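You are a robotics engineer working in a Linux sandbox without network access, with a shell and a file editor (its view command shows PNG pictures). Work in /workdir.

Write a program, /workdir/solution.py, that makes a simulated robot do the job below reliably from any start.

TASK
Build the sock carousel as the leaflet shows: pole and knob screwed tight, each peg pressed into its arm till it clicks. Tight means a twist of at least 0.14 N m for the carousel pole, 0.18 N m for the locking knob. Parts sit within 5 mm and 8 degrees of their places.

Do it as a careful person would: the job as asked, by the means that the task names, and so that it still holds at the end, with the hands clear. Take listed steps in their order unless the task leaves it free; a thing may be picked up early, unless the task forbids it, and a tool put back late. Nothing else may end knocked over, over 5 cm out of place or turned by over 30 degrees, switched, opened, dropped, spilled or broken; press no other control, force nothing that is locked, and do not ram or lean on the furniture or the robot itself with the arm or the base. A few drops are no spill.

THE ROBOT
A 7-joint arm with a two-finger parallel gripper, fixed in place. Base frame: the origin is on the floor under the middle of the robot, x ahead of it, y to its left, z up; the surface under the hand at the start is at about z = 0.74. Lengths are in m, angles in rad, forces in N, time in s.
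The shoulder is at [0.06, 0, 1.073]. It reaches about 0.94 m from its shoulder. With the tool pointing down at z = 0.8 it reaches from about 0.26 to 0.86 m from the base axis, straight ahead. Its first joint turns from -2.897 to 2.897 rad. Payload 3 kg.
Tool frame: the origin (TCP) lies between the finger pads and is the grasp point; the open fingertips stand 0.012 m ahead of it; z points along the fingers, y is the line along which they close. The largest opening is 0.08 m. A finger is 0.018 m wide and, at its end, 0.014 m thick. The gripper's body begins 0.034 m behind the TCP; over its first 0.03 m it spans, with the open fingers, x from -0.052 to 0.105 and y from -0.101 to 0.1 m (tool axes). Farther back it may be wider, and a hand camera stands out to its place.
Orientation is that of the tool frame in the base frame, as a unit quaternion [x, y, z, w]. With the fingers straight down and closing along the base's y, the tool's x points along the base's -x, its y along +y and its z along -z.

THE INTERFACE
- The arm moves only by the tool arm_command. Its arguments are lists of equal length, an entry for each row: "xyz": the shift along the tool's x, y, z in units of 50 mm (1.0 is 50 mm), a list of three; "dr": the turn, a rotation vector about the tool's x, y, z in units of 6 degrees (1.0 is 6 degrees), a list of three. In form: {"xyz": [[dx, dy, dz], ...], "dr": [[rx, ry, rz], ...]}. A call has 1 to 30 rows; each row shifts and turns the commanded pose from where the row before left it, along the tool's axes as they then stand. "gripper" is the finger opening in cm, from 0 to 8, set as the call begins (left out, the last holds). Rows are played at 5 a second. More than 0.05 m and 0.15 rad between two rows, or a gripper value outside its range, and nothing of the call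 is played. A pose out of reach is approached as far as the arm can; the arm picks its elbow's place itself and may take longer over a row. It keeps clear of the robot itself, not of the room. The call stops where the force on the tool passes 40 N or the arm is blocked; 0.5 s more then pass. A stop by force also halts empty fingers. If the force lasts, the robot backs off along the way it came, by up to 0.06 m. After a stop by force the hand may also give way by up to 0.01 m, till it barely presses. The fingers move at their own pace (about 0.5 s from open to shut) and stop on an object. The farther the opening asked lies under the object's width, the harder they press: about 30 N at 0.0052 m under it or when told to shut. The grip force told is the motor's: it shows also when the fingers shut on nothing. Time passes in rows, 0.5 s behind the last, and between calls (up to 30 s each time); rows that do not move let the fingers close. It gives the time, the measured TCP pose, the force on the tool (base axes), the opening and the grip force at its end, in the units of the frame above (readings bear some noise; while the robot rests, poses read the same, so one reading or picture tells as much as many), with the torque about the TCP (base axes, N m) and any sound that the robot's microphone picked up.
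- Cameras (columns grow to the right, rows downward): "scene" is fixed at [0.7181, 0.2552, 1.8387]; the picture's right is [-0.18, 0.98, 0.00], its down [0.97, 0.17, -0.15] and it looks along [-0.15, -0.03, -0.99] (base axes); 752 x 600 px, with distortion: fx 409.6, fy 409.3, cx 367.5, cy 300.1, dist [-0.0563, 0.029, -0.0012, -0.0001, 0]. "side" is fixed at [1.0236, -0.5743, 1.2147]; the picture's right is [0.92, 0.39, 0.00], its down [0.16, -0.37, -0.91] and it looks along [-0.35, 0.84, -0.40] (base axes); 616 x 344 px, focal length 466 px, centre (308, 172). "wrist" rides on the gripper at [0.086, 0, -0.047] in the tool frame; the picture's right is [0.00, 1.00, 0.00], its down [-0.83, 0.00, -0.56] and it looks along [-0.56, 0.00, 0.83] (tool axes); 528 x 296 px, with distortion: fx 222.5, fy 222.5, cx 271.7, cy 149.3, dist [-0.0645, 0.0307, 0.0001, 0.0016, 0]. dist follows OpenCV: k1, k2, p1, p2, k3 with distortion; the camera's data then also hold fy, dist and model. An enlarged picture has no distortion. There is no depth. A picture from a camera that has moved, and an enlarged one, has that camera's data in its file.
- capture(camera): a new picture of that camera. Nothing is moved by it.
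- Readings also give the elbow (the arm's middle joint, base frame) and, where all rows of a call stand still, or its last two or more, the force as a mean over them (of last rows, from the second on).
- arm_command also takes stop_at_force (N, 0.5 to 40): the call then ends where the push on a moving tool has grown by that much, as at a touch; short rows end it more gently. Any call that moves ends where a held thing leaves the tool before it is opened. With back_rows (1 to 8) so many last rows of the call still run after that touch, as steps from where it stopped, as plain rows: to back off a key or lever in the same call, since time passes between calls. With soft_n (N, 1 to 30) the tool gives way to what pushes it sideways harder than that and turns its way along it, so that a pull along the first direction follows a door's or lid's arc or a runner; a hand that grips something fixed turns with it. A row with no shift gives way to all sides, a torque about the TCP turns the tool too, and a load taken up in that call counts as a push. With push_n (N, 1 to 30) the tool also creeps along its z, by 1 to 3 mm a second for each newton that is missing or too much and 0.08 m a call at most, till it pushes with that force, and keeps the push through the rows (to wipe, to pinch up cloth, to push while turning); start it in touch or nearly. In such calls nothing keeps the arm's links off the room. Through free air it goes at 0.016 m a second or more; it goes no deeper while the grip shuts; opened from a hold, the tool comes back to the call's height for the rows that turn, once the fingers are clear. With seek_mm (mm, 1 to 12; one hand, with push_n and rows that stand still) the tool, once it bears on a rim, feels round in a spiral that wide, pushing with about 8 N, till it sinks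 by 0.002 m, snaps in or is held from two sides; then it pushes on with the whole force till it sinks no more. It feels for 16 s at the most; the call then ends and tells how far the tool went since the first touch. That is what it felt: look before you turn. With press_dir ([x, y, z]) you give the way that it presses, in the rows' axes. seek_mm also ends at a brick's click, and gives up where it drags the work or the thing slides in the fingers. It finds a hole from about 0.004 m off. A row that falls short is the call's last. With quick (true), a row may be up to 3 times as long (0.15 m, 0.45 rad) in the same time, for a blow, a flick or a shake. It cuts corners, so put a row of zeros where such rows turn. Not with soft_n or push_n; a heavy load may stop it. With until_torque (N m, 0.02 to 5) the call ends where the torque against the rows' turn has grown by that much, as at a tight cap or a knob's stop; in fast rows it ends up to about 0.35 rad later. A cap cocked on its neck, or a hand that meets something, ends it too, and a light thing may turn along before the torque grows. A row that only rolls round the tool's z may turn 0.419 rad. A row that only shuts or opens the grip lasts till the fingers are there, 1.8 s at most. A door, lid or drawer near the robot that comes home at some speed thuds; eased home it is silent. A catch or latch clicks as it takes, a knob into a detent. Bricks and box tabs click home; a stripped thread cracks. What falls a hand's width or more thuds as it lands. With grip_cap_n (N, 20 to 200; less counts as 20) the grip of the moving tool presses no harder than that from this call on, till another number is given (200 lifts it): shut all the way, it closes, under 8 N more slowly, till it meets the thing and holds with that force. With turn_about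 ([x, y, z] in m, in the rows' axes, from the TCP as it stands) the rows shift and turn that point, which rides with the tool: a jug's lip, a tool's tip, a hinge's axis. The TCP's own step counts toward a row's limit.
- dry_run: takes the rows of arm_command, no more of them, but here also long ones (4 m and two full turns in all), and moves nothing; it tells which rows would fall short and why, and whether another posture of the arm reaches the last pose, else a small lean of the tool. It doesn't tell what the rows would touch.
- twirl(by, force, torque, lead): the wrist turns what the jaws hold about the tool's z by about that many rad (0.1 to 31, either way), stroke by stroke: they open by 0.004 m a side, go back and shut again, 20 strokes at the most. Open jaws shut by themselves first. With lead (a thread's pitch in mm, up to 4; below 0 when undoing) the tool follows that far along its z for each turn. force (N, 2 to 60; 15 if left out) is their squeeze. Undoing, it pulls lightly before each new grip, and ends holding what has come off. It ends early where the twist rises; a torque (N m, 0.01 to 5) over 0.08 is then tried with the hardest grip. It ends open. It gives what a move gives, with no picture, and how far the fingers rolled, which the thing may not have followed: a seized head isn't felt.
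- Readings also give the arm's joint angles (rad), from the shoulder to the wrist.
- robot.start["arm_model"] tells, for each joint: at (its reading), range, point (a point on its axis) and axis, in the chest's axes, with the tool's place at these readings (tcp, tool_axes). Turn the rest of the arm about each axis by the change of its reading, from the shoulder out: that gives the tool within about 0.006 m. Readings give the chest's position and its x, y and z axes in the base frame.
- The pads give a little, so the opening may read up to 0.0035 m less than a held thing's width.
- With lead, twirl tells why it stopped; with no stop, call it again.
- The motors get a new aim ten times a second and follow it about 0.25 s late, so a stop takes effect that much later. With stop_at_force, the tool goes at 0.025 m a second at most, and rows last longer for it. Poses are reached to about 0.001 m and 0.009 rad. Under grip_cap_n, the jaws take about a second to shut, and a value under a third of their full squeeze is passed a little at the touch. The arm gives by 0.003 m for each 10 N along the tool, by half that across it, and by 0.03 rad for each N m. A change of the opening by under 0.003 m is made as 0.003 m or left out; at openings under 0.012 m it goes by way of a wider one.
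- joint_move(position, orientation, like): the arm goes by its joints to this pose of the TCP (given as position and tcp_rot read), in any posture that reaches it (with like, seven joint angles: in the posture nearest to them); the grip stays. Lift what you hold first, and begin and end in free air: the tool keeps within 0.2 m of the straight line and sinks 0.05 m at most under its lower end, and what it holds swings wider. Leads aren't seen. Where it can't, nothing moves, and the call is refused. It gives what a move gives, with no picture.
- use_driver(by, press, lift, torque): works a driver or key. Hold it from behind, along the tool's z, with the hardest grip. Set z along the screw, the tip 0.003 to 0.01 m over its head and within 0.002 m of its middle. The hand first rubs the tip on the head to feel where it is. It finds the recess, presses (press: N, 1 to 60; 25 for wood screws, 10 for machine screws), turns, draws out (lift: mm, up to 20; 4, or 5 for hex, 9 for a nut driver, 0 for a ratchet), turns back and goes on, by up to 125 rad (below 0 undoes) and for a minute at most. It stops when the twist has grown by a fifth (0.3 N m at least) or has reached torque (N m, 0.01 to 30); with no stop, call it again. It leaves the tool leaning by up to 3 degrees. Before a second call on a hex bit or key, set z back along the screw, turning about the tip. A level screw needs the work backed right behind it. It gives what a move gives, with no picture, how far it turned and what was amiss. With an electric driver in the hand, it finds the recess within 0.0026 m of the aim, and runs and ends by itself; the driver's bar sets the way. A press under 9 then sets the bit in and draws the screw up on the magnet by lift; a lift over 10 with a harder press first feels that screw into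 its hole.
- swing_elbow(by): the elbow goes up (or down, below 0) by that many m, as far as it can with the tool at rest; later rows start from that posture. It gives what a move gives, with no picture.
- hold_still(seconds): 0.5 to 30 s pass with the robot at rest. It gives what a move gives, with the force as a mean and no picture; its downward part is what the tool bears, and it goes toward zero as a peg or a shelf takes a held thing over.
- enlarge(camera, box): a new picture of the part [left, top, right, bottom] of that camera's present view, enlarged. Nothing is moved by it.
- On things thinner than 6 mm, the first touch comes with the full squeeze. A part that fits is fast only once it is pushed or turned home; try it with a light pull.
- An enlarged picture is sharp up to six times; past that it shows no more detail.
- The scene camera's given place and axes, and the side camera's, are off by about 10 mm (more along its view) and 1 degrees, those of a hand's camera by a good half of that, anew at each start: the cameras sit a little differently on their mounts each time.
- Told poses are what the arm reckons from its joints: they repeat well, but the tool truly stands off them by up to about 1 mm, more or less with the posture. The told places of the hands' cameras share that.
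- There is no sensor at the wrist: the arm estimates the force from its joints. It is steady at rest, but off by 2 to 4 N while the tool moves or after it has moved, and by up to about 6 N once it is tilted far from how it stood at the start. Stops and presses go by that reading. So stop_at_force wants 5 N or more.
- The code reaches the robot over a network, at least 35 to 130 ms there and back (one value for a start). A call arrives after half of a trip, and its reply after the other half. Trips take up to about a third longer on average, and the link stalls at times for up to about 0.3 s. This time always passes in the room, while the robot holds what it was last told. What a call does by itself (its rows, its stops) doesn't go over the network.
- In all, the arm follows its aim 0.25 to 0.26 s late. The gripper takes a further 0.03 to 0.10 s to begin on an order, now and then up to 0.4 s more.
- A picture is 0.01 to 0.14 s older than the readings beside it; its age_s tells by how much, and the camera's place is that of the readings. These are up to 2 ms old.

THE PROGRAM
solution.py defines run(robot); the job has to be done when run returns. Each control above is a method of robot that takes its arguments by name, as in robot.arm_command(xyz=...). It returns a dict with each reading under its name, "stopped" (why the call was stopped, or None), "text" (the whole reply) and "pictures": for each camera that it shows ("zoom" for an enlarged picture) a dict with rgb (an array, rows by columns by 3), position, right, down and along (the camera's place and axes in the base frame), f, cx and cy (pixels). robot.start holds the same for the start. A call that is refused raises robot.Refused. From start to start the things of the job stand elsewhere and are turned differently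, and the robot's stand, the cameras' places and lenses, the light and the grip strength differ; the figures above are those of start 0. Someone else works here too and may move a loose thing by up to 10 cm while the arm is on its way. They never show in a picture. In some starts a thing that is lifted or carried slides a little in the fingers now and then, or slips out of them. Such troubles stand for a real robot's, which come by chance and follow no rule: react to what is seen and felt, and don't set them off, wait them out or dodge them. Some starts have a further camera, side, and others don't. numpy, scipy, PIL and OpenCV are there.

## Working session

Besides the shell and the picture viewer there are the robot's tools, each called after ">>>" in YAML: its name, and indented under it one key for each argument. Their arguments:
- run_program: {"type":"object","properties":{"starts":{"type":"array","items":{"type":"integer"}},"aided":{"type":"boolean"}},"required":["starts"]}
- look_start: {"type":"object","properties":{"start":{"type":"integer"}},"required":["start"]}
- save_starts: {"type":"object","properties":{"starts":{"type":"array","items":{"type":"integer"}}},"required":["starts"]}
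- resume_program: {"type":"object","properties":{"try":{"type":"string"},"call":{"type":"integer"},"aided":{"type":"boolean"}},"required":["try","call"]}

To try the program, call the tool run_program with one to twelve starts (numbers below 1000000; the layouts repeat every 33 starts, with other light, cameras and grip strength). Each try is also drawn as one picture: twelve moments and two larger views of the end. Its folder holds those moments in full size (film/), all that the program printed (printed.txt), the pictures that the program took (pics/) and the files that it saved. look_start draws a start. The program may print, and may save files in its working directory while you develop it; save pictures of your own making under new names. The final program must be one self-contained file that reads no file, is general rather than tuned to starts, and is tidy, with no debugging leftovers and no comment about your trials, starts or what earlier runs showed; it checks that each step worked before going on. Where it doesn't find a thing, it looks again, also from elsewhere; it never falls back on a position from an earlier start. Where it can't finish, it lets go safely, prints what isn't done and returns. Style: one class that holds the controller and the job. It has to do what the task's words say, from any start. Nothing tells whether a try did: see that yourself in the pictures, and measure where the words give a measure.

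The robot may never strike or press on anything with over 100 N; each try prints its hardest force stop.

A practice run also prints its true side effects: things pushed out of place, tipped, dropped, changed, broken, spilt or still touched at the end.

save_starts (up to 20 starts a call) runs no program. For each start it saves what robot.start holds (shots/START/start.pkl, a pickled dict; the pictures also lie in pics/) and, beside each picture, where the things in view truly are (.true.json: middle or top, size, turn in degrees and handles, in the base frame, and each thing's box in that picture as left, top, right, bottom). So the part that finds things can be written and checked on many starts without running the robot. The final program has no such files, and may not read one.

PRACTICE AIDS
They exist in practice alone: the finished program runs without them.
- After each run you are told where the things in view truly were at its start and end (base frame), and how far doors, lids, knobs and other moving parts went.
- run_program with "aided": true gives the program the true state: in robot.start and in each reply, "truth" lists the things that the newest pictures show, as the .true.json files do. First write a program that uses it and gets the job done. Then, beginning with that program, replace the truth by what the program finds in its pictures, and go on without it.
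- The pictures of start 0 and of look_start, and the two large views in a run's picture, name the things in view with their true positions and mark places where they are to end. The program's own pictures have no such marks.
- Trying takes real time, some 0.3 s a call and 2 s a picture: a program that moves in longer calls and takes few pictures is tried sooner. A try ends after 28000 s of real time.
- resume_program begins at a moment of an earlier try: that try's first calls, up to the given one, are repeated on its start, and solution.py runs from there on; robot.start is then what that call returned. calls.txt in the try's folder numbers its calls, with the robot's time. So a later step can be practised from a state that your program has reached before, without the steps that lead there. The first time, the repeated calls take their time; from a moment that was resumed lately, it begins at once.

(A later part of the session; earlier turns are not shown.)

```bash
cd /workdir && cat src/60_plan.py
```

```text
    # ------------------------------------------------------------ planning

    def clearance(self, path, opening, obstacles, joints=()):
        """The hand's least gap along straight moves through the poses, and the arm's at those with joints given."""
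        def stations():
            yield path[0], None
            yield from zip(path, joints)
            for start, end in zip(path, path[1:]):
                way = start[:3, 3] - end[:3, 3]
                for part in np.linspace(0, 1, int(np.linalg.norm(way) / (8 * MM)) + 1, endpoint=False):
                    yield shifted(end, part * way), None

        gap = np.inf
        for tool, posture in stations():
            gap = min(gap, self.room(tool, opening, obstacles, posture))
            if gap < LEAST_GAP:
                break
        return gap

    def easiest(self, paths, opening, obstacles, extra=0.0, most_lean=0.35):
        """The cost and the index of the path (a list of tool poses) with the least strain and slant that is clear."""
        paths, best = np.array(paths), (np.inf, None)
        costs = awkwardness(paths[:, 0], most_lean) + extra + self.whim(len(paths))
        costs[self.above_ground(paths[:, 0], hand_corners(opening)) < LEAST_GAP] = np.inf
        usable = np.flatnonzero(np.isfinite(costs))
        if not len(usable):
            return best
        joints, strains = best_postures(paths[usable], 64)
        joints, costs = joints.reshape(len(usable), -1, 7), costs[usable] + strains.reshape(len(usable), -1).max(1)
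        costs[np.abs(np.diff(joints[..., 6], axis=1)).max(1, initial=0) > 1.5] = np.inf
        for k in np.argsort(costs):
            if costs[k] >= best[0]:
                break
            gap = self.clearance(paths[usable[k]], opening, obstacles, joints[k])
            if gap >= LEAST_GAP and costs[k] + tightness(gap) < best[0]:
                best = costs[k] + tightness(gap), usable[k]
        return best

    @staticmethod
    def seat(socket):
        """The pose in which a part is let go in the socket."""
        if socket.base is None:
            return socket.seat
        T = socket.base.pose @ socket.seat
        return pose(T[:3, 3], about_z(bearing(T[:3, 0])))

    def placing(self, in_hand, width, socket, obstacles):
        """The best way to bring a part that is held like that into the socket, or None."""
        if not socket.base and socket.righting:
            return self.righting(in_hand, width, socket, obstacles)
        seats = [self.seat(socket) @ pose(rotation=about_z(2 * np.pi * k / socket.spins)) for k in range(socket.spins)]
        drops = np.zeros(len(seats)) if socket.base else np.array([0, 3, 7]) * MM
        seats = seats if socket.base else [shifted(seats[0], drop * Z) for drop in drops]
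        tools = np.array(seats) @ inverse(in_hand)
        paths = [[T, backed(T), T, shifted(T, (socket.depth + HOVER) * Z)] for T in tools]
        cost, k = self.easiest(paths, min(width + RELEASE, 0.08), obstacles, 200 * drops)
        if k is None:
            return None
        if socket.base:
            nose = apply(inverse(self.mount) @ in_hand, JOINS[socket.kind].nose - [0 * Z, 10 * MM * Z])
            cost += 1.5 * np.any(np.abs(pixels(self.wide, nose) - self.wide.size / 2) > self.wide.size / 2 - 10)
        return Record(cost=cost + socket.cost, socket=socket, tool=tools[k], seat=seats[k])

    def righting(self, in_hand, width, place, obstacles):
        """Like placing, for an overturned part: it is let go low and as nearly upright as can be, to topple the rest of the way."""
        shape, is_arm, opening = SHAPES[place.kind], place.kind == 'arm', min(width + RELEASE, 0.08)
        angles = itertools.product(range(0, 360, 30), range(-60, 61, 10), (-60, 60) if is_arm else (0,))
        tools = np.array([pose(rotation=facing_down(*np.array(triple) * DEG)) for triple in angles])
        turned, middle = tools @ in_hand, np.append(shape.cloud.mean(0), 1)
        tools[:, :, 3] += place.seat @ middle - turned @ middle
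        heights = self.above_ground(tools, apply(in_hand, shape.corners))
        drops = np.maximum(1.5 * MM, 12 * MM + heights - self.above_ground(tools, hand_corners(opening)))
        tools[:, 2, 3] += drops - heights
        extra = 3 * np.arccos(0.999 * turned[:, 2, 2]) + 70 * drops + 4 * is_arm * (1 - turned[:, :3, 0] @ place.seat[:3, 0])
        cost, k = self.easiest([[T, backed(T), T, shifted(T, (place.depth + HOVER) * Z)] for T in tools], opening, obstacles, extra, 1)
        return None if k is None else Record(cost=cost / 2 + place.cost, socket=place, tool=tools[k], seat=tools[k] @ in_hand)

    def grasps(self, thing, neighbours, rough=False):
        """The grasps of a thing that are not plainly blocked, cheapest first, with what it takes to check them further."""
        grasps = make_grasps(thing.kind, thing.pose, rough)
        tools, costs = grasps.tools, grasps.costs + awkwardness(grasps.tools) + 0.4 * len(thing.misses)
        costs += np.minimum(0.4, 5 * np.linalg.norm(tools[:, :2, 3] - self.aim[:2, 3], axis=1))
        costs += 0.06 * (3 - np.einsum('nij,ij->n', tools[:, :3, :3], self.aim[:3, :3]))
        for miss in thing.misses:
            costs += (np.einsum('nij,ij->n', tools[:, :3, :3], miss[:3, :3]) > 2.9) & (np.abs(tools - miss)[:, :3, 3].max(1) < 8 * MM)
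        for width in np.unique(grasps.widths):
            some = np.flatnonzero((grasps.widths == width) & np.isfinite(costs))
            costs[some[self.above_ground(tools[some], hand_corners(width + 5 * MM)) < LEAST_GAP]] = np.inf
        grasps.beside = self.obstacles(neighbours, thing.pose[:3, 3])
        others, top = grasps.beside.data, apply(thing.pose, SHAPES[thing.kind].corners)[:, 2].max()
        grasps.around = self.obstacles([thing, *neighbours], thing.pose[:3, 3])
        grasps.overhead = cKDTree(np.vstack([others[others[:, 2] > top + 4 * MM], np.zeros(3)]))
        order, near = np.argsort(costs)[:np.isfinite(costs).sum()], grasps.around.query_ball_point(self.middle(thing), 0.14)
        for point in grasps.around.data[np.random.default_rng(0).permutation(near)[:200]]:
            local = np.einsum('ni,nij->nj', point - tools[order, :3, 3], tools[order, :3, :3])
            order = order[~inside_hand(local, grasps.widths[order] + 5 * MM)]
        grasps.thing, grasps.costs, grasps.order, grasps.strains, grasps.ways = thing, costs, order, {}, {}
        return grasps

    def grasp_strain(self, grasps, k):
        """The arm's strain in a grasp; infinite if the hand has no room there, open or shut."""
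        if k not in grasps.strains:
            tool, opening, grasps.strains[k] = grasps.tools[k], grasps.widths[k] + 5 * MM, np.inf
            if opening < 0.08 and self.room(tool, opening, grasps.around) >= LEAST_GAP:
                gap = self.room(tool, opening - 6 * MM, grasps.beside)
                (joints,), (cost,) = best_postures(tool, 64)
                if np.isfinite(cost) and min(gap, self.room(tool, opening, grasps.around, joints)) >= LEAST_GAP:
                    grasps.strains[k] = cost + tightness(gap)
        return grasps.strains[k]

    def way_out(self, grasps, k):
        """The best clear path from a grasp up into the open, which also serves to get there; or None."""
        if k in grasps.ways:
            return grasps.ways[k]
        thing, tool, best = grasps.thing, grasps.tools[k], None
        ahead, exits = unit(np.cross(tool[:3, 1], Z)), [(0, [0.06 * Z])]
        if thing.kind == 'peg' and not lying(thing):
            exits += [(0.6 + abs(side), [0.052 * Z, side * ahead]) for side in (0.03, -0.03, 0.06, -0.06)]
        else:
            exits += [(0.3, [-0.04 * tool[:3, 2], 0.04 * Z])] * int(-0.99 < tool[2, 2] < -0.5)
            exits += [(0.6 + abs(side), [rise * Z, side * ahead, 0.06 * Z])
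                      for side in (0.025, -0.025, 0.05, -0.05, 0.08, -0.08) for rise in (0.003, 0.011)]
        load = apply(grasps.gripped[k], SHAPES[thing.kind].cloud[::4])
        for cost, steps in exits:
            if best and cost >= best.cost:
                break
            offsets = np.cumsum([np.zeros(3), *steps, 0.08 * Z], axis=0)
            swept = np.vstack([np.linspace(a, b, 12) for a, b in zip(offsets, offsets[1:])])
            path = [shifted(tool, offset) for offset in offsets]
            if grasps.overhead.query(load + swept[:, None], distance_upper_bound=4 * MM)[0].min() < 4 * MM:
                continue
            for spare, penalty in ((5, 0.7), (9, 0.25), (14, 0)):
                opening = min(grasps.widths[k] + spare * MM, 0.08)
                gap = self.clearance(path, opening, grasps.around)
                if min(gap, self.above_ground(tool[None], hand_corners(opening))[0]) < LEAST_GAP:
                    break
                if (not best or cost + penalty + tightness(gap) < best.cost) and np.isfinite(best_postures(path[:-1], 64)[1]).all():
                    best = Record(cost=cost + penalty + tightness(gap), path=path[:-1], opening=opening)
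        grasps.ways[k] = best
        return best

    def best_plan(self, choices, sockets, placings, bound=12):
        """The cheapest of the things' grasps that leads to one of the sockets; placings keeps what was worked out."""
        best, least = None, min((socket.cost for socket in sockets), default=np.inf)
        for grasps in choices:
            obstacles = self.obstacles(self.others(grasps.thing))
            for k in grasps.order:
                if grasps.costs[k] + least >= bound:
                    break
                if grasps.costs[k] + self.grasp_strain(grasps, k) + least >= bound:
                    continue
                in_hand, cost = inverse(grasps.tools[k]) @ grasps.gripped[k], grasps.costs[k] + grasps.strains[k]
                for socket in sockets:
                    held = np.append(20 * in_hand[:3, 2 if socket.spins > 5 else 0:3], 250 * in_hand[:3, 3])
                    key = id(socket), tuple(np.rint(held).astype(int))
                    if cost + socket.cost >= bound:
                        continue
                    if key not in placings:
                        placings[key] = self.placing(in_hand, grasps.widths[k], socket, obstacles)
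                    if not placings[key] or cost + placings[key].cost >= bound:
                        continue
                    way = self.way_out(grasps, k)
                    if way and cost + placings[key].cost + way.cost < bound:
                        bound = cost + placings[key].cost + way.cost
                        best = Record(cost=bound, thing=grasps.thing, width=grasps.widths[k], rough=grasps.rough,
                                      in_hand=in_hand, opening=way.opening, path=way.path, socket=socket)
        return best

    def open_sockets(self, kind):
        """The sockets that wait for such a part, the farthest first."""
        waiting = [socket for socket in self.sockets if socket.kind == kind]
        return sorted(waiting, key=lambda socket: -np.linalg.norm(apply(self.seat(socket), 0.05 * X)[:2]))

    def shut_in(self, points, margin=0.0):
        """Which points the carousel's arms make hard to get at: those under them, and those so far that the forearm lies low."""
        from_foot = np.linalg.norm((points - self.known('foot')[0].pose[:3, 3])[..., :2], axis=-1)
        return (from_foot < 0.19 + margin) | (np.linalg.norm(points[..., :2], axis=-1) > 0.9 - margin)

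    def wanted(self, kind):
        """The loose parts to choose from. Pegs are wanted before their turn only where they would be shut in."""
        return [thing for thing in self.known(kind, False) if self.open_sockets(kind) or self.shut_in(self.middle(thing))]

    def resting_places(self, thing, placings):
        """Free places to put a part down on, turned so that a new grasp takes it to the carousel."""
        fixed = [other for other in self.things if other.kind in ('foot', 'peg tray', 'arm tray')]
        outline = ConvexHull(np.vstack([apply(other.pose, SHAPES[other.kind].corners)[:, :2] for other in fixed]))
        spots = np.stack(np.meshgrid(*np.linspace(outline.min_bound, outline.max_bound, 60).T, [TABLE]), -1).reshape(-1, 3)
        spots[:, 2] = self.ground(spots)
        spots = spots[(spots[:, 2] <= TRAY_FLOOR) & ~(self.shut_in(spots, 0.04) & (thing.kind == 'peg'))]
        neighbours, cloud, places = self.others(thing), SHAPES[thing.kind].cloud, []
        points = self.obstacles(neighbours).data
        taken, tall = cKDTree(points[::2, :2]), cKDTree(points[points[:, 2] > TABLE + 0.03, :2])
        worth = 0.4 * np.minimum(tall.query(spots[:, :2])[0], 0.15) - 0.02 * np.linalg.norm(spots - thing.pose[:3, 3], axis=1)
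        worth -= 0.15 * np.abs(np.linalg.norm(spots[:, :2], axis=1) - 0.66)
        stances = [pose(rotation=about_z(yaw)) @ STANCES[thing.kind][0].rest for yaw in np.arange(0, 360, 30) * DEG]
        for turned in stances + [np.eye(4)] * int(thing.kind == 'pole' and not lying(thing)):
            covers = spots[:, None, :2] + apply(turned, cloud[::len(cloud) // 40])[:, :2]
            space = np.minimum(taken.query(covers, distance_upper_bound=0.05)[0].min(1), 0.05)
            inside = (covers @ outline.equations[:, :2].T + outline.equations[:, 2]).max((1, 2)) < 0
            merit = np.where(inside & (space > 8 * MM), worth + space, -np.inf)
            part = Record(kind=thing.kind, pose=shifted(turned, spots[merit.argmax()]), misses=[])
            if merit.max() < -1:
                continue
            if self.open_sockets(thing.kind):
                plan = self.best_plan([self.grasps(part, neighbours)], self.open_sockets(thing.kind), placings, 6)
            else:  # a peg that has to wait is best laid with its head towards the robot
                plan = Record(cost=0.4 * angle_between(part.pose[:2, 2], -part.pose[:2, 3]))
            if plan:
                places.append(Record(kind=thing.kind, base=None, seat=shifted(part.pose, 1.5 * MM * Z), depth=0.01, spins=1,
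                                     cost=plan.cost, righting=overturned(thing)))
        return sorted(places, key=lambda place: place.cost)[:3 if overturned(thing) else None]

    def possible(self, choices):
        """Those of the things' sets of grasps in which at least one grasp can be made."""
        return [grasps for grasps in choices if any(self.grasp_strain(grasps, k) < np.inf and self.way_out(grasps, k) for k in grasps.order)]

    def plan(self, kind):
        """Chooses a part and a grasp that leads straight to a socket, or else to a place for a new grasp; or None."""
        loose, placings, direct = self.wanted(kind), {}, None
        choices = [self.grasps(thing, self.others(thing)) for thing in loose if not overturned(thing)]
        for socket in self.open_sockets(kind):
            direct = self.best_plan(choices, [socket], placings, direct.cost if direct else 12) or direct
            if direct and (direct.cost < 3.2 or kind == 'peg' and not lying(direct.thing)):
                return direct
        lying_pegs = list(filter(lying, self.known('peg', False)))
        choices += [self.grasps(thing, self.others(thing), rough=True) for thing in loose if lying(thing) and kind != 'pole']
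        # Where there is no other way, the fingers may push lying pegs aside.
        choices = self.possible(choices) or self.possible([self.grasps(thing, self.others(thing, *lying_pegs)) for thing in loose])
        if not choices:
            return None
        places = [place for place in self.resting_places(choices[0].thing, placings) if not direct or place.cost < direct.cost - 1.5]
        return self.best_plan(choices, places, placings) or direct

    def plan_shove(self, kind):
        """A plan to push a part that no grasp reaches towards open ground, with the shut fingertips."""
        loose = [thing for thing in self.wanted(kind) if kind not in ('peg', 'pole') or lying(thing)]
        if not loose or not self.open_sockets(kind):
            return None
        thing = loose[self.failures % len(loose)]
        cloud, obstacles = apply(thing.pose, SHAPES[kind].cloud[::2]), self.obstacles(self.others(thing), thing.pose[:3, 3])
        points = obstacles.data[obstacles.data[:, 2] < TABLE + 0.1]
        low, tall = cKDTree(points[:, :2]), cKDTree(points[np.abs(points[:, 2] - TABLE) > 0.02, :2])
        strokes, best = [], None
        for (site, _, cost), angle in itertools.product(SITES[kind], np.arange(0, 360, 15) * DEG):
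            site = apply(thing.pose, np.array(site) * MM)
            carried = np.linalg.norm(cloud - site, axis=1) < 0.025
            for length in (0.01, 0.017, 0.026, 0.04):
                moved = cloud + length * heading(angle)
                cost += 15 * np.isfinite(obstacles.query(moved, distance_upper_bound=3 * MM)[0]).mean()
                moved = moved[carried, :2]
                space = np.minimum(low.query(moved)[0], 0.02) + np.interp(tall.query(moved)[0], (0, 0.04, 0.11), (0, 0.04, 0.06))
                strokes.append((cost + 200 * np.mean(2 * np.maximum(np.linalg.norm(moved, axis=1) - 0.9, 0) - space), site, angle, length))
        costs = np.array([stroke[0] for stroke in strokes]) + self.whim(len(strokes))
        for k in np.argsort(costs):
            if best and costs[k] + 1 >= best.cost:
                break
            paths = self.stroke_paths(cloud, *strokes[k][1:])
            extra, choice = self.easiest(paths, 0, obstacles) if paths else (np.inf, None)
            if costs[k] + extra < (best.cost if best else np.inf):
                best = Record(cost=costs[k] + extra, thing=thing, path=paths[choice], opening=0, socket=None)
        return best

    def stroke_paths(self, cloud, site, angle, length):
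        """Paths, last pose first, on which the shut fingertips meet a part near the site and push it on by length."""
        paths, way, steps = [], heading(angle), np.arange(-0.09, 0.01, 3 * MM)
        lane = cloud[np.abs((cloud - site) @ heading(angle + np.pi / 2)) < 0.025][::2]
        for skew, pitch, rise in itertools.product((0, 30, -30, 60, -60, 90, -90, 180), (0, 20, -20, 35, 45, 52), (-5, 0)):
            axes = facing_down(angle + skew * DEG, pitch * DEG)
            corners = hand_corners(0)[np.abs(hand_corners(0)[:, 2]) < 0.013] @ axes.T
            tool = pose(site - 8 * MM * axes[:, 2] * (1, 1, 0) + (rise * MM - corners[:, 2].min()) * Z, axes)
            local = apply(inverse(tool), lane - steps[:, None, None] * way)
            touches = inside_hand(local.reshape(-1, 3), 0).reshape(len(steps), -1).any(1)
            if touches.any() and not touches[0]:
                start, end = (shifted(tool, (steps[touches.argmax()] + extra) * way) for extra in (-9 * MM, length))
                paths.append([end, start, backed(start, 0.06)])
        return paths
```

```bash
cd /workdir && cat src/70_job.py src/90_run.py
```

```text
    # ------------------------------------------------------------ handling parts

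    def approach(self, kind):
        """Goes to where the way to a part begins, and plans anew after a close look until the plan holds."""
        view = None
        for looks in range(6):
            self.search(kind)
            plan = self.plan(kind) or self.draw_tray(kind) and self.plan(kind) or self.plan_shove(kind)
            if not plan:
                for thing in self.wanted(kind):
                    self.forget(thing)
                raise RuntimeError(f'the hand does not get at the {kind}')
            thing, start = plan.thing, plan.path[-1]
            near = np.linalg.norm(start[:3, 3] - self.aim[:3, 3]) < 0.025 and np.linalg.norm(turn_between(start, self.aim)) < 25 * DEG
            self.grip(plan.opening)
            if not (near and thing.view is view):
                self.travel(start)
            if near and thing.view is view or looks == 5:
                self.settle(start, MM)
                return plan
            view = self.look(self.middle(thing), 0.1 if kind in ('pole', 'arm') else 0.055)
            self.observe(view, [kind])

    def feel_along(self, path):
        """Goes gently along a path from its last pose to its first, and back out if it is held up."""
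        for k in reversed(range(len(path) - 1)):
            self.follow([path[k]], step=0.01, stop_at_force=9)
            if np.linalg.norm(self.tool[:3, 3] - path[k][:3, 3]) > 3 * MM:
                self.follow(path[k + 1:], step=0.02)
                raise RuntimeError('the fingers met something')

    def pick(self, kind):
        """Takes a part, and returns the socket that the grasp was chosen for."""
        plan = self.approach(kind)
        thing = plan.thing
        if not plan.socket:
            self.feel_along(plan.path)
            self.follow(plan.path[1:], step=0.005)
            self.forget(thing)
            raise RuntimeError(f'the {kind} had to be pushed free')
        thing.misses.append(plan.path[0])
        self.feel_along(plan.path)
        self.grip(0)
        under, over = (3.5 * MM, 1.2 * MM) if plan.width > 11.5 * MM and not plan.rough else (4 * MM, 4 * MM)
        if not (5 * MM if plan.rough else plan.width - under) < self.reply['opening'] < plan.width + over:
            self.grip(plan.opening)
            self.follow(plan.path[1:])
            raise RuntimeError(f'the fingers did not close on the {kind}')
        thing.in_hand = inverse(self.tool) @ plan.path[0] @ plan.in_hand
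        thing.in_hand[1, 3] = plan.in_hand[1, 3]
        thing.gripped, thing.setbacks, thing.rough = thing.in_hand, 0, plan.rough
        thing.width, thing.opening, self.held = plan.width, self.reply['opening'], thing
        self.move(*plan.path[1:], step=0.01, stop_at_force=15)
        return plan.socket

    def draw_tray(self, kind):
        """At a long reach the hand has to slant, and the rack is in its way: slides the peg tray nearer. Returns whether it did."""
        tray = self.known('peg tray')[0]
        far = any(np.linalg.norm(self.middle(thing)[:2]) > 0.78 for thing in self.wanted(kind))
        if self.tray_home is not None or not self.open_sockets(kind) or not far:
            return False
        beside = self.obstacles([thing for thing in self.others(tray) if not self.lies_in(tray, thing)])
        way, length = -np.sign(tray.pose[:2, 0] @ tray.pose[:2, 3]) * tray.pose[:3, 0], 0
        cloud = apply(tray.pose, SHAPES[tray.kind].cloud[::5])
        while length < 0.085 and beside.query(cloud + (length + 0.01) * way)[0].min() > 0.012:
            length += 0.01
        home = tray.pose
        for part in (1, 0.7, 0.4):
            path = length * part > 0.015 and self.slide_path(tray, shifted(home, length * part * way))
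            if path:
                self.tray_home = home
                self.slide(tray, path)
                return True
        return False

    def return_tray(self):
        """Slides the peg tray back to where it stood."""
        tray = self.known('peg tray')[0]
        path = self.slide_path(tray, self.tray_home)
        if path:
            self.slide(tray, path)
        if np.linalg.norm((tray.pose - self.tray_home)[:2, 3]) > 0.015 or np.linalg.norm(turn_between(tray.pose, self.tray_home)) > 8 * DEG:
            raise RuntimeError('the peg tray is not back in its place')
        self.tray_home = None

    def lies_in(self, tray, thing):
        return not thing.attached and np.all(np.abs(apply(inverse(tray.pose), self.middle(thing))[:2]) < SHAPES[tray.kind].corners.max(0)[:2])

    def slide_path(self, tray, goal):
        """The easiest path that takes the tray by its rack to the goal pose, last pose first; or None."""
        holds = [pose(np.array([x, RACK_LINE, 53]) * MM, facing_down(azimuth, pitch * DEG))
                 for x in range(-100, 101, 25) for azimuth in (0, np.pi) for pitch in (0, 20, -20, 40)]
        paths = [[backed(goal @ hold), goal @ hold, tray.pose @ hold, backed(tray.pose @ hold)] for hold in holds]
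        k = self.easiest(paths, 0.045, self.obstacles(self.others(tray)), [3 * abs(hold[0, 3]) for hold in holds])[1]
        return None if k is None else paths[k]

    def slide(self, tray, path):
        """Slides the tray with what lies in it along the path, and looks where it all has come to."""
        self.grip(0.045)
        self.travel(path[3])
        self.feel_along(path[2:])
        self.grip(0)
        before = self.tool
        if abs(self.reply['opening'] - 0.0225) < 4 * MM:
            self.follow([path[1]], step=0.005, swing=0.03, stop_at_force=20)
            motion = pose(self.tool[:3, 3] * (1, 1, 0), about_z(bearing(self.tool[:3, 1]) - bearing(before[:3, 1]))) @ pose(-before[:3, 3] * (1, 1, 0))
            for thing in [thing for thing in self.things if self.lies_in(tray, thing)]:
                thing.pose = motion @ thing.pose
        self.grip(0.045)
        self.follow([backed(self.aim)], step=0.02)
        self.look_over(tray)

    def fit_held(self, view):
        """Measures how the held part sits in the fingers: as it was gripped, or else having slid."""
        thing, frame = self.held, self.tool @ pose(rotation=turn(90 * DEG * X))
        views = [view] + ([self.look(self.tool[:3, 3], 1)] if thing.kind in ('pole', 'arm') else [])
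        thing.pose = self.tool @ thing.gripped
        result = self.fit([thing], views, (1.5, 1.2, 0.5), (1, 1.5), 3, 3, frame)
        if result.match < 0.8:
            slid = self.fit([thing], views, (6, 6, 0.7), (1, 1.5), 12, 12, frame)
            result = slid if slid.match > result.match + 0.08 else result
        if result.match < 0.62:
            thing.setbacks += 1
            raise RuntimeError(f'the {thing.kind} is not seen in the fingers')
        thing.pose = result.motion @ thing.pose
        thing.in_hand = inverse(self.tool) @ thing.pose

    def well_held(self):
        """Whether the held part is fit to go on as it is held. If not, it is laid down and taken anew."""
        return not self.held.rough and self.held.setbacks < 3 and abs(self.reply['opening'] - self.held.opening) < 2 * MM

    def fit_base(self, base, view, needed=True):
        """Measures where the part of the carousel is that takes the next part."""
        for slack in (1.5, 5) if needed else (1,):
            if base.kind == 'arm':
                result, moved = self.fit([base], [view], slack, 1.5, 1, 3 * slack, base.pose @ pose(RING_RADIUS * X)), [base]
            else:
                spin = 2 * slack if base.kind == 'hub' else 0.01
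                result, moved = self.fit([base], [view], (slack, slack, 0.3), 0.01, spin, 2 * slack, base.pose), self.carousel()
            if result.match > 0.55 and result.count > 20:
                for thing in moved:
                    thing.pose = result.motion @ thing.pose
                return
        if needed:
            self.locate_carousel()
            raise RuntimeError(f'the {base.kind} is not seen in its place')

    def seated_tool(self, placing):
        """The tool's pose that puts the held part, as it now sits in the fingers, into its socket."""
        thing, seat = self.held, self.seat(placing.socket)
        if placing.socket.spins > 1:
            axes = placing.tool[:3, :3] @ thing.in_hand[:3, :3]
            seat = pose(seat[:3, 3], least_turn(axes[:, 2], Z) @ axes)
        return seat @ inverse(thing.in_hand)

    def lower(self, goal, beyond):
        """Goes down to goal, and that far beyond, till the touch. Returns how high over goal it ends."""
        self.follow([shifted(goal, -beyond * Z)], step=0.005, stop_at_force=7)
        return self.tool[2, 3] - goal[2, 3]

    def line_up(self, placing):
        """Brings the held part over its socket and lines it up by sight. Returns the tool's pose that seats it."""
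        thing, base, join = self.held, placing.socket.base, JOINS[self.held.kind]
        in_sight = self.in_sight(base, shifted(placing.tool, (join.depth + 15 * MM) * Z))
        if not in_sight:
            mouth = apply(placing.seat, join.nose + join.depth * Z)
            self.view_from(mouth, 0.17, like=placing.tool)
            self.fit_base(base, self.look(mouth, 0.07))
        path = [shifted(self.seated_tool(placing), (join.depth + gap) * Z) for gap in (15 * MM, HOVER)]
        self.travel(path[1])
        self.feel_along(path)
        for gap, tolerance in ((8 * MM, 3 * MM), (3 * MM, 0.35 * MM)):
            view = self.look(apply(thing.pose, join.nose), 0.06)
            self.fit_held(view)
            self.fit_base(base, view, in_sight)
            goal = self.seated_tool(placing)
            self.settle(shifted(goal, (join.depth + gap) * Z), tolerance)
        return goal

    def insert(self, placing):
        """Lets the held part go in its socket, feeling for the hole if need be; lifts it clear if that fails."""
        thing, beyond = self.held, 0 if self.held.kind == 'peg' else 3 * MM
        thing.setbacks, self.clicks = thing.setbacks + 1, 0
        try:
            goal = self.line_up(placing)
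            if self.lower(goal, beyond) > 3.5 * MM:
                down = (self.aim[:3, :3].T @ -Z).tolist()
                self.command([(0, 0, 0)] * 2, [(0, 0, 0)] * 2, push_n=6, seek_mm=3, press_dir=down)
                goal[:2, 3] = self.tool[:2, 3]
                if self.lower(goal, beyond) > 3.5 * MM:
                    raise RuntimeError(f'the {thing.kind} does not go in')
        except RuntimeError:
            rise = placing.tool[2, 3] + placing.socket.depth + HOVER - self.aim[2, 3]
            self.follow([shifted(self.aim, max(0, rise) * Z)], step=0.005)
            if self.held:
                raise
            self.grip(0.08)  # it has slipped out, and may have dropped into its socket
        else:
            self.release()

    def release(self):
        thing, self.held = self.held, None
        self.grip(thing.width + RELEASE)
        self.follow([backed(self.tool)], step=0.02)
        return thing

    def put_down(self, placing=None):
        """Lays the held part down, on any free place unless one is given."""
        placing = placing or self.first_placing(self.resting_places(self.held, {}))
        if not placing:
            raise RuntimeError(f'there is nowhere to put the {self.held.kind}')
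        self.travel(shifted(placing.tool, (placing.socket.depth + HOVER) * Z))
        self.lower(placing.tool, 0)
        thing = self.release()
        thing.misses = []
        if placing.socket.righting:
            self.forget(thing)

    def attach(self, kind):
        """Brings one part of that kind into its socket, by way of a new grasp if need be."""
        for _ in range(4):
            sockets = [] if self.held else [self.pick(kind)]
            placing = self.first_placing([socket for socket in sockets + self.open_sockets(kind) if not socket.base or self.well_held()])
            if placing and placing.socket.base:
                thing = self.held
                self.insert(placing)
                self.check_seated(thing, placing.socket)
                self.sockets = [socket for socket in self.sockets if socket is not placing.socket]
                return self.add_to_carousel(thing)
            self.put_down(placing)
        raise RuntimeError(f'the {kind} could not be brought to the carousel')

    def first_placing(self, sockets):
        thing, obstacles = self.held, self.obstacles()
        return next(filter(None, (self.placing(thing.in_hand, thing.width, socket, obstacles) for socket in sockets)), None)

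    def check_seated(self, thing, socket):
        """Looks whether the part that was let go has stayed in its socket."""
        seat = self.seat(socket)
        if thing.kind == 'arm':
            seat = seat @ pose(25 * MM * X, turn(3.5 * DEG * Y)) @ pose(-25 * MM * X)
        elif thing.kind == 'hub':
            seat = pose(seat[:3, 3], about_z(bearing(thing.pose[:3, 0])))
        elif thing.kind == 'peg':
            seat = pose(seat[:3, 3] - 13.5 * MM * Z, thing.pose[:3, :3])
        else:
            seat = pose(seat[:3, 3])
        thing.pose = seat
        view = self.look(self.middle(thing), 0.07)
        result = self.fit([thing], [view], (1, 1, 6 if thing.kind == 'peg' else 1), 2 if thing.kind in ('arm', 'peg') else 0.3, 2, 6)
        if result.match < 0.45:
            self.forget(thing)
            raise RuntimeError(f'the {thing.kind} has not stayed in its place')
        thing.pose = result.motion @ thing.pose

    def add_to_carousel(self, base):
        """Counts the thing as part of the carousel and opens the sockets that it has."""
        self.things = self.others(base) + [base]
        base.attached, base.fast, base.turns = True, base.kind in ('foot', 'hub', 'arm'), THREAD_TURNS.get(base.kind)
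        for kind, join in JOINS.items():
            for k in range(5 if kind == 'arm' else 1) if join.base == base.kind else ():
                yaw = bearing(base.pose[:3, 3]) + HUB_YAW - bearing(base.pose[:3, 0]) if kind == 'hub' else k * 72 * DEG
                self.sockets.append(Record(kind=kind, base=base, seat=pose(join.seat, about_z(yaw)), depth=join.depth, spins=join.spins, cost=0))

    def locate_carousel(self):
        """Finds the carousel anew, for it may have been shifted or turned."""
        foot, parts = self.known('foot')[0], self.carousel()
        centre, poses = foot.pose[:3, 3], [thing.pose for thing in parts]
        self.view_from(centre + 0.08 * Z, 0.38, unit(0.45 * heading(bearing(centre)) - Z))
        view = self.look(centre + 0.08 * Z, 0.21)
        camera, depth = self.camera(view), depth_map(view, self.bodies(view, self.others(*parts)))
        spotted = max(spot(view, camera, evidence(view, 'foot', camera), depth, STANCES['foot'][0], self.ground),
                      key=lambda guess: guess[0], default=(0, foot.pose))[1][:3, 3]
        places = [centre] + [np.append(spotted[:2], TABLE)] * int(np.linalg.norm((spotted - centre)[:2]) > 0.01)
        best = 0.4, np.eye(4)
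        for place, spin in itertools.product(places, np.arange(-36, 36, 12) * DEG if self.known('hub', True) else [0]):
            guess = pose(place, about_z(spin)) @ pose(-centre)
            for thing, T in zip(parts, poses):
                thing.pose = guess @ T
            result = self.fit([thing for thing in parts if thing.kind in ('foot', 'hub', 'arm')], [view], (6, 6, 0.1), 0.01, 4, 15, pose(place))
            if result.match - 0.1 * abs(spin) > best[0]:
                best = result.match - 0.1 * abs(spin), result.motion @ guess
        for thing, T in zip(parts, poses):
            thing.pose = best[1] @ T

    # ------------------------------------------------------------ fastening

    def reach_over(self, thing, height, opening, pitches=(0,), stroke=0.0):
        """Goes to just short of a point on the thing's axis, with room to turn by stroke there. Returns the tool's axes."""
        point = thing.pose[:3, 3] + height * Z
        tools = [[pose(point, facing_down(azimuth - part * stroke, pitch * DEG)) for part in (0, 0.5, 1)]
                 for azimuth in np.arange(0, 360, 15) * DEG for pitch in pitches]
        nearness = [0.03 * np.linalg.norm(turn_between(self.aim, path[0])) ** 2 for path in tools]
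        paths = [[backed(path[0]), *path, backed(path[-1])] for path in tools]
        k = self.easiest(paths, opening, self.obstacles(self.others(thing)), nearness)[1]
        if k is None:
            raise RuntimeError(f'the {thing.kind} is out of reach')
        self.grip(opening)
        self.travel(paths[k][0])
        return tools[k][0][:3, :3]

    def measure(self, thing, height):
        """Refits a part of the carousel that is being screwed down. Returns how high it stands over the table."""
        view = self.look(thing.pose[:3, 3] + height * Z, 0.06)
        for slack in (2, 7):
            result = self.fit([thing], [view], (slack, slack, 2.5), 0.01, 0.01, 2 * slack)
            if result.match > 0.55:
                for part in self.carousel():
                    part.pose = shifted(part.pose, result.values[:3] * (1, 1, part is thing))
                return thing.pose[2, 3] - TABLE
        self.locate_carousel()
        raise RuntimeError(f'the {thing.kind} is not seen on the carousel')

    def twirl(self, thing, height, opening, **options):
        """Spins a part down its thread from above. Returns whether the twist rose."""
        axes = self.reach_over(thing, height, opening, stroke=2.6)
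        self.measure(thing, height)
        goal = pose(thing.pose[:3, 3] + height * Z, axes)
        self.settle(shifted(goal, 0.025 * Z), 2 * MM)
        if self.lower(goal, 0) > 3 * MM:
            raise RuntimeError(f'the fingers do not get round the {thing.kind}')
        self.settle(goal, 0.6 * MM)
        reply = self.note(self.robot.twirl(lead=THREAD_PITCH, **options))
        self.aim = self.tool
        thing.pose = shifted(thing.pose, (self.tool[2, 3] - goal[2, 3]) * Z)
        self.grip(opening)
        self.move(shifted(self.aim, RETREAT * Z))
        thing.turns -= abs(reply['fingers rolled']) / (2 * np.pi)
        return 'rose to the torque' in reply['text'] or 'too hard' in reply['text']

    def screw_pole(self, pole):
        """Spins the pole down by its spindle to just short of the thread's end, and tightens it by its wider collar."""
        for spare in (0, 0, 0.3, 0.6, 1.5):
            while pole.turns > 0.1:
                if self.twirl(pole, 0.152, 0.026, by=2 * np.pi * (pole.turns - 0.05), force=15):
                    break
            if self.tighten_pole(pole):
                pole.pose[2, 3] = TABLE + 30 * MM
                return
            pole.turns = spare
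        raise RuntimeError('the pole does not turn tight')

    def tighten_pole(self, pole, stroke=51 * DEG, step=3 * DEG):
        """One stroke about the pole with a slanted grip on its collar. Returns whether the twist rose well above the bare hand's."""
        axes = self.reach_over(pole, 0.119, 0.05, (50, 55), stroke + 4 * step)
        self.measure(pole, 0.119)
        centre = pole.pose[:3, 3] + 0.119 * Z
        self.move(backed(pose(centre, axes), 2 * MM), step=0.01, stop_at_force=9)
        twists, tight = [], False
        for count in range(1, int(stroke / step) + 5):
            self.move(backed(pose(centre, about_z(-count * step) @ axes), 2 * MM))
            twists.append(self.reply['wrist_torque'][2])
            if count == 4:
                self.grip(0)
            tight = count >= 8 and np.mean(twists[-4:]) > np.mean(twists[:4]) + 0.22
            if tight:
                break
        self.grip(0.05)
        self.follow([backed(self.aim)])
        return tight

    def screw_knob(self, knob):
        """Spins the knob down until it turns no further at well over the twist that is asked for."""
        for _ in range(8):
            tight = self.twirl(knob, 0.019, 0.052, by=2 * np.pi * min(max(knob.turns + 0.08, 0.08 - knob.turns), 4.9), force=12, torque=0.3)
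            if tight and knob.turns < 0.5:
                for arm in self.known('arm', True):
                    arm.pose = pose(arm.pose[:3, 3] * (1, 1, 0) + (TABLE + 156.8 * MM) * Z, about_z(bearing(arm.pose[:3, 0])) @ turn(1.5 * DEG * Y))
                self.locate_carousel()
                return
        raise RuntimeError('the knob does not turn tight')

    def press_peg(self, peg):
        """Presses the peg down with the shut fingertips till it clicks, but not so far that the carousel tips."""
        axes = self.reach_over(peg, 0.072, 0, (0, 15, -15, 30, -30))
        goal = pose(apply(peg.pose, 0.06 * Z) - 0.012 * axes[:, 2], axes)
        self.settle(shifted(goal, 0.01 * Z), MM)
        touch = self.lower(goal, 0.02) + goal[2, 3]
        for depth in [5 * MM] + 16 * [2 * MM]:
            self.command([-depth * axes[2]])
            self.aim = shifted(self.aim, -depth * Z)
            if self.clicks or self.reply['wrist_force'][2] > min(28 + 3 * self.failures, 35) or self.tool[2, 3] < touch - 9 * MM:
                break
        self.move(shifted(goal, 0.03 * Z), step=0.008)
        self.locate_carousel()
        if not self.clicks:
            raise RuntimeError('the peg does not click')

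    # ------------------------------------------------------------ the whole job

    def persist(self, step, tries):
        """Runs a step, and again where it goes wrong."""
        for self.failures in range(tries):
            try:
                return step()
            except (RuntimeError, self.robot.Refused) as error:
                reason = error
        raise RuntimeError(reason)

    def missing(self):
        """The kinds of the parts that are still to be fitted and made fast, in the leaflet's order."""
        return [kind for kind, count in PART_COUNTS.items() for _ in range(count - sum(part.fast for part in self.known(kind, True)))]

    def advance(self):
        """Does the next step: makes fast the part that was last put on, or else puts on the next.

        Before the first arm goes on, pegs that the arms would shut in are laid within easy reach.
        """
        kind = self.missing()[0]
        for part in self.known(kind, True):
            if not part.fast:
                {'pole': self.screw_pole, 'knob': self.screw_knob, 'peg': self.press_peg}[kind](part)
                part.fast = True
                return
        if self.held and self.held.kind != kind:
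            self.put_down()
        elif kind == 'arm' and not self.held and not self.open_sockets('peg') and self.wanted('peg') and self.early_tries:
            self.early_tries -= 1
            self.pick('peg')
        else:
            self.attach(kind)

    def build(self):
        try:
            while self.missing():
                self.persist(self.advance if self.carousel() else self.survey, 12)
            print('The carousel is built.')
        except RuntimeError as error:
            print(f'The carousel is not finished, for {error}. Still to be fitted: {", ".join(self.missing())}.')
        self.withdraw()

    def withdraw(self):
        """Puts down what is still held, puts the peg tray back if it was moved, and takes the hand clear."""
        try:
            if self.held:
                self.persist(self.put_down, 2)
        except RuntimeError:
            self.held = None
            self.lower(self.aim, self.aim[2, 3] - TABLE - 0.02)
            self.grip(0.08)
        try:
            if self.tray_home is not None:
                self.persist(self.return_tray, 4)
        except RuntimeError as error:
            print(f'The place is not tidied, for {error}.')
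        self.follow([shifted(self.aim, 0.1 * Z)])


def run(robot):
    CarouselBuilder(robot).build()
```

```bash
cd /workdir && cat src/20_kin.py && cat x/dev.py && cat mk.sh x/full.py
```

```text
# ---------------------------------------------------------------- the arm's kinematics

SHOULDER = np.array([0.06, 0.0, 1.073])
LINKS = [(0, 0, 0), (0, 0, -90), (0, 0.316, 90), (0.0825, 0, 90), (-0.0825, 0.384, -90), (0, 0, 90), (0.088, 0.207, 90)]
TWISTS = [turn(twist * DEG * X) for _, _, twist in LINKS]
JOINT_LOW = np.array([-2.862, -1.728, -2.862, 0.105, -2.862, -0.576, -3.648])
JOINT_HIGH = np.array([2.862, 1.728, 2.862, 3.037, 2.862, 3.124, 2.077])


def link_frames(joints):
    """Origin and axes of each link, the last being the tool's, for one or many postures."""
    angles = np.asarray(joints) * (1, 1, 1, -1, 1, -1, 1) + (0, 0, 0, 0, 0, np.pi, np.pi)
    p, R, frames = SHOULDER, np.eye(3), []
    for k, (a, d, _) in enumerate(LINKS):
        p = p + R[..., 0] * a
        R = R @ TWISTS[k] @ about_z(angles[..., k])
        p = p + R[..., 2] * d
        frames.append((p, R))
    return frames


def postures(tools, count=48):
    """Elbow-up joint angles for each tool pose, over a sweep of the last joint; NaN where there are none."""
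    R, p = tools[:, None, :3, :3], tools[:, None, :3, 3]
    q7 = np.linspace(JOINT_LOW[6], JOINT_HIGH[6], count)
    R6 = R @ about_z(-q7 - np.pi) @ TWISTS[6].T
    back = np.einsum('...ji,...j->...i', R6, SHOULDER - (p - 0.207 * R[..., 2] - 0.088 * R6[..., 0]))
    upper, fore = np.hypot(0.316, 0.0825), np.hypot(0.384, 0.0825)
    solutions = []
    with np.errstate(invalid='ignore'):
        q4 = np.arccos(((back ** 2).sum(-1) - upper ** 2 - fore ** 2) / (2 * upper * fore))
        q4 = q4 + np.arctan2(0.0825, 0.316) + np.arctan2(0.0825, 0.384)
        R34 = TWISTS[3] @ about_z(-q4)
        in_forearm = np.array([-0.0825, 0, -0.316]) @ R34 - (-0.0825, 0.384, 0)
        swing = np.arcsin(in_forearm[..., 1] / np.hypot(back[..., 0], back[..., 1]))
        for bend in (swing, np.pi - swing):
            bend = bend - np.arctan2(back[..., 1], back[..., 0])
            R56 = TWISTS[5] @ about_z(bend)
            v = np.einsum('...ij,...j->...i', R56, back) * np.sign(in_forearm[..., :1])
            q5 = np.arctan2(-v[..., 1], v[..., 0])
            R3 = R6 @ np.swapaxes(R34 @ TWISTS[4] @ about_z(q5) @ R56, -1, -2)
            for s in (1, -1):
                solutions.append(np.stack([
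                    np.arctan2(s * R3[..., 1, 2], s * R3[..., 0, 2]), s * np.arccos(np.clip(R3[..., 2, 2], -1, 1)),
                    np.arctan2(s * R3[..., 2, 1], -s * R3[..., 2, 0]), q4, q5,
                    wrapped(np.pi - bend - 1.3) + 1.3, q7 + 0 * q4], -1))
    return np.concatenate(solutions, 1)


def strain(joints):
    """How awkward postures are: near a stop or full stretch, or with the elbow swung out. Infinite if unfit."""
    room = np.minimum(joints - JOINT_LOW, JOINT_HIGH - joints)
    swing = joints[..., 2] * np.minimum(1, 0.4 + np.abs(joints[..., 1]))
    cost = (swing ** 2 + 0.15 * joints[..., 4] ** 2 + 30 * (np.maximum(0.3 - room, 0) ** 2).sum(-1)
            + 12 * np.maximum(0.9 - joints[..., 3], 0) ** 2 + 3 * np.minimum(joints[..., 1] + 0.3, 0) ** 2)
    fit = (room.min(-1) > 0.04) & (np.abs(joints[..., [2, 4]]) < (1.5, 1.9)).all(-1) & (joints[..., 3] > 0.55)
    return np.where(fit, cost, np.inf)


def best_postures(tools, count=96):
    """The easiest posture for each tool pose, and its strain."""
    options = postures(np.asarray(tools).reshape(-1, 4, 4), count)
    cost = strain(options)
    pick = np.arange(len(cost)), cost.argmin(1)
    return options[pick], cost[pick]



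# ---- development wrapper (not part of the final program)
import pickle,time,copy
np.set_printoptions(precision=4,suppress=True,linewidth=170)
_dbg=open('debug.txt','w')
def dbg(*a): print(*a,file=_dbg,flush=True)
class Counted:
    def __init__(self,r): self.r=r;self.n=0;self.start=r.start;self.Refused=r.Refused
    def __getattr__(self,k):
        def f(**a): self.n+=1;return getattr(self.r,k)(**a)
        return f
class Dev(CarouselBuilder):
    def __init__(self,robot):
        self.log=[];self.errors=[];self.quiet=False;self.calls=0;self.truth=robot.start.get('truth')
        super().__init__(Counted(robot));self.snaps={}
    def snap(self,why):
        d={k:v for k,v in vars(self).items() if k not in('robot','log','snaps','errors')};d['reply']={k:v for k,v in self.reply.items() if k!='pictures'}
        memo={}
        for t in self.things:
            if getattr(t,'view',None) is not None: memo[id(t.view)]=t.view.n
        self.snaps[self.robot.n]=copy.deepcopy(d,memo);dbg('@ %d %s'%(self.robot.n,why))
    def advance(self):
        self.snap('advance %s %d'%(self.missing()[0],self.failures));return super().advance()
    def restore(self,folder,n):
        self.log,snaps=pickle.load(open(folder+'/log.pkl','rb')),pickle.load(open(folder+'/snaps.pkl','rb'));vars(self).update(snaps[n])
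        if hasattr(self,'robot'): self.robot.n=n
        for t in self.things:
            t.view=self.log[t.view]['view'];t.view.smooth=cv2.GaussianBlur(t.view.rgb.astype(np.float32),(0,0),.8)
    def note(self,r):
        super().note(r)
        if r.get('truth'): self.truth=r['truth']
        known=('time_s','position','tcp_rot','wrist_','opening','grasp_force','joint','elbow','chest','mean force','stops so far')
        extra=[l[:110] for l in r['text'].split('\n') if l and not l.startswith(known)]
        self.calls+=1;dbg('   .%d'%self.robot.n,r['time_s'],np.round(np.array(r['position'])*1e3,1),'F',r['wrist_force'],'Mz',r['wrist_torque'][2],'o',r['opening'],'q',np.round(self.joints,1).tolist(),*extra)
        return r
    def look(self,target,half):
        v=super().look(target,half);v.n=len(self.log);v.fits=[]
        self.log.append(dict(view=v,error=self.camera_error,tool=self.tool,truth=self.truth,things=[(t.kind,t.pose) for t in self.things]));dbg('look',v.n);return v
    def fit(self,things,views,*a,**k):
        r=super().fit(things,views,*a,**k);T=r.motion@things[0].pose
        if not self.quiet: dbg('  fit',things[0].kind,[v.n for v in views],'match',np.round(r.matches,2),'n',r.count,np.round(r.values[:3]*1e3,1),np.round(r.values[3:]/DEG,1),'at',np.round(T[:3,3]*1e3,1),'tilt %.1f'%(np.arccos(min(1,T[2,2]))/DEG))
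        if not self.quiet: views[-1].fits+=[(t.kind,inverse(self.camera(views[-1]))@r.motion@t.pose,r.match) for t in things]
        return r
    def discover(self,view,*a):
        self.quiet=True;t=super().discover(view,*a);self.quiet=False
        if t: dbg('  found',t.kind,np.round(self.middle(t)*1e3,1),'tilt %.0f merit %.2f'%(np.arccos(min(1,t.pose[2,2]))/DEG,t.merit));view.fits.append((t.kind,inverse(self.camera(view))@t.pose,t.merit))
        return t
    def plan(self,kind):
        p=super().plan(kind)
        if not p: dbg('  plan none',[np.round(self.middle(t)*1e3) for t in self.wanted(kind)]);return p
        T=p.path[0]
        dbg('  plan',kind,np.round(self.middle(p.thing)*1e3),'c%.1f slant %.0f lean %.0f w%.0f o%.0f'%(p.cost,np.arccos(-T[2,2])/DEG,np.arcsin(T[2,1])/DEG,p.width/MM,p.opening/MM),'rough' if p.rough else '','stage' if p.socket.base is None else '',len(p.path),'in_hand',np.round(p.in_hand[:3,3]*1e3,1));return p
    def plan_shove(self,kind):
        p=super().plan_shove(kind)
        if p: T=p.path[0];dbg('  plan shove',np.round(T[:3,3]*1e3),np.round((T-p.path[1])[:3,3]*1e3),'slant %.0f c%.1f'%(np.arccos(-T[2,2])/DEG,p.cost))
        return p
    def calibrate(self,foot):
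        super().calibrate(foot);dbg('  cal',np.round(self.camera_error[:3,3]*1e3,1),np.round(turn_between(np.eye(4),self.camera_error)/DEG,2),foot.pose[:3,3])
    def save(self):
        for e in self.log: e['view']=copy.copy(e['view']);e['view'].smooth=None
        for s in self.snaps.values(): s['wide'].smooth=s['wide'].rgb=None
        pickle.dump(self.log,open('log.pkl','wb'));pickle.dump(self.snaps,open('snaps.pkl','wb'))
def _trace(name):
    f=getattr(Dev,name)
    def g(self,*a,**k):
        dbg('>',name,*[x.kind if hasattr(x,'kind') else x for x in a if isinstance(x,(str,int,float)) or hasattr(x,'kind')]);t=time.process_time()
        try: return f(self,*a,**k)
        except Exception as e:
            if not hasattr(e,'told'): e.told=1;dbg('!',name,repr(e)[:200]);self.errors.append('%s@%d: %s'%(name,self.reply['time_s'],str(e)[:60]))
            raise
        finally:
            if time.process_time()-t>3: dbg('<',name,'cpu %.1f'%(time.process_time()-t))
    setattr(Dev,name,g)
for _n in 'travel jump view_from observe survey calibrate pick put_down attach insert release check_seated screw_pole tighten_pole twirl screw_knob press_peg locate_carousel plan plan_shove slide return_tray'.split():
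    if hasattr(Dev,_n): _trace(_n)
#!/bin/bash
cd /workdir; cat src/[0-8]*.py x/dev.py "$@" > solution.py
def run(robot):
    c=Dev(robot)
    try: c.build()
    finally:
        c.save();print('t %d cpu %.0f'%(c.reply['time_s'],time.process_time()),len(c.errors),'; '.join(list(dict.fromkeys(c.errors))[:5]))
```

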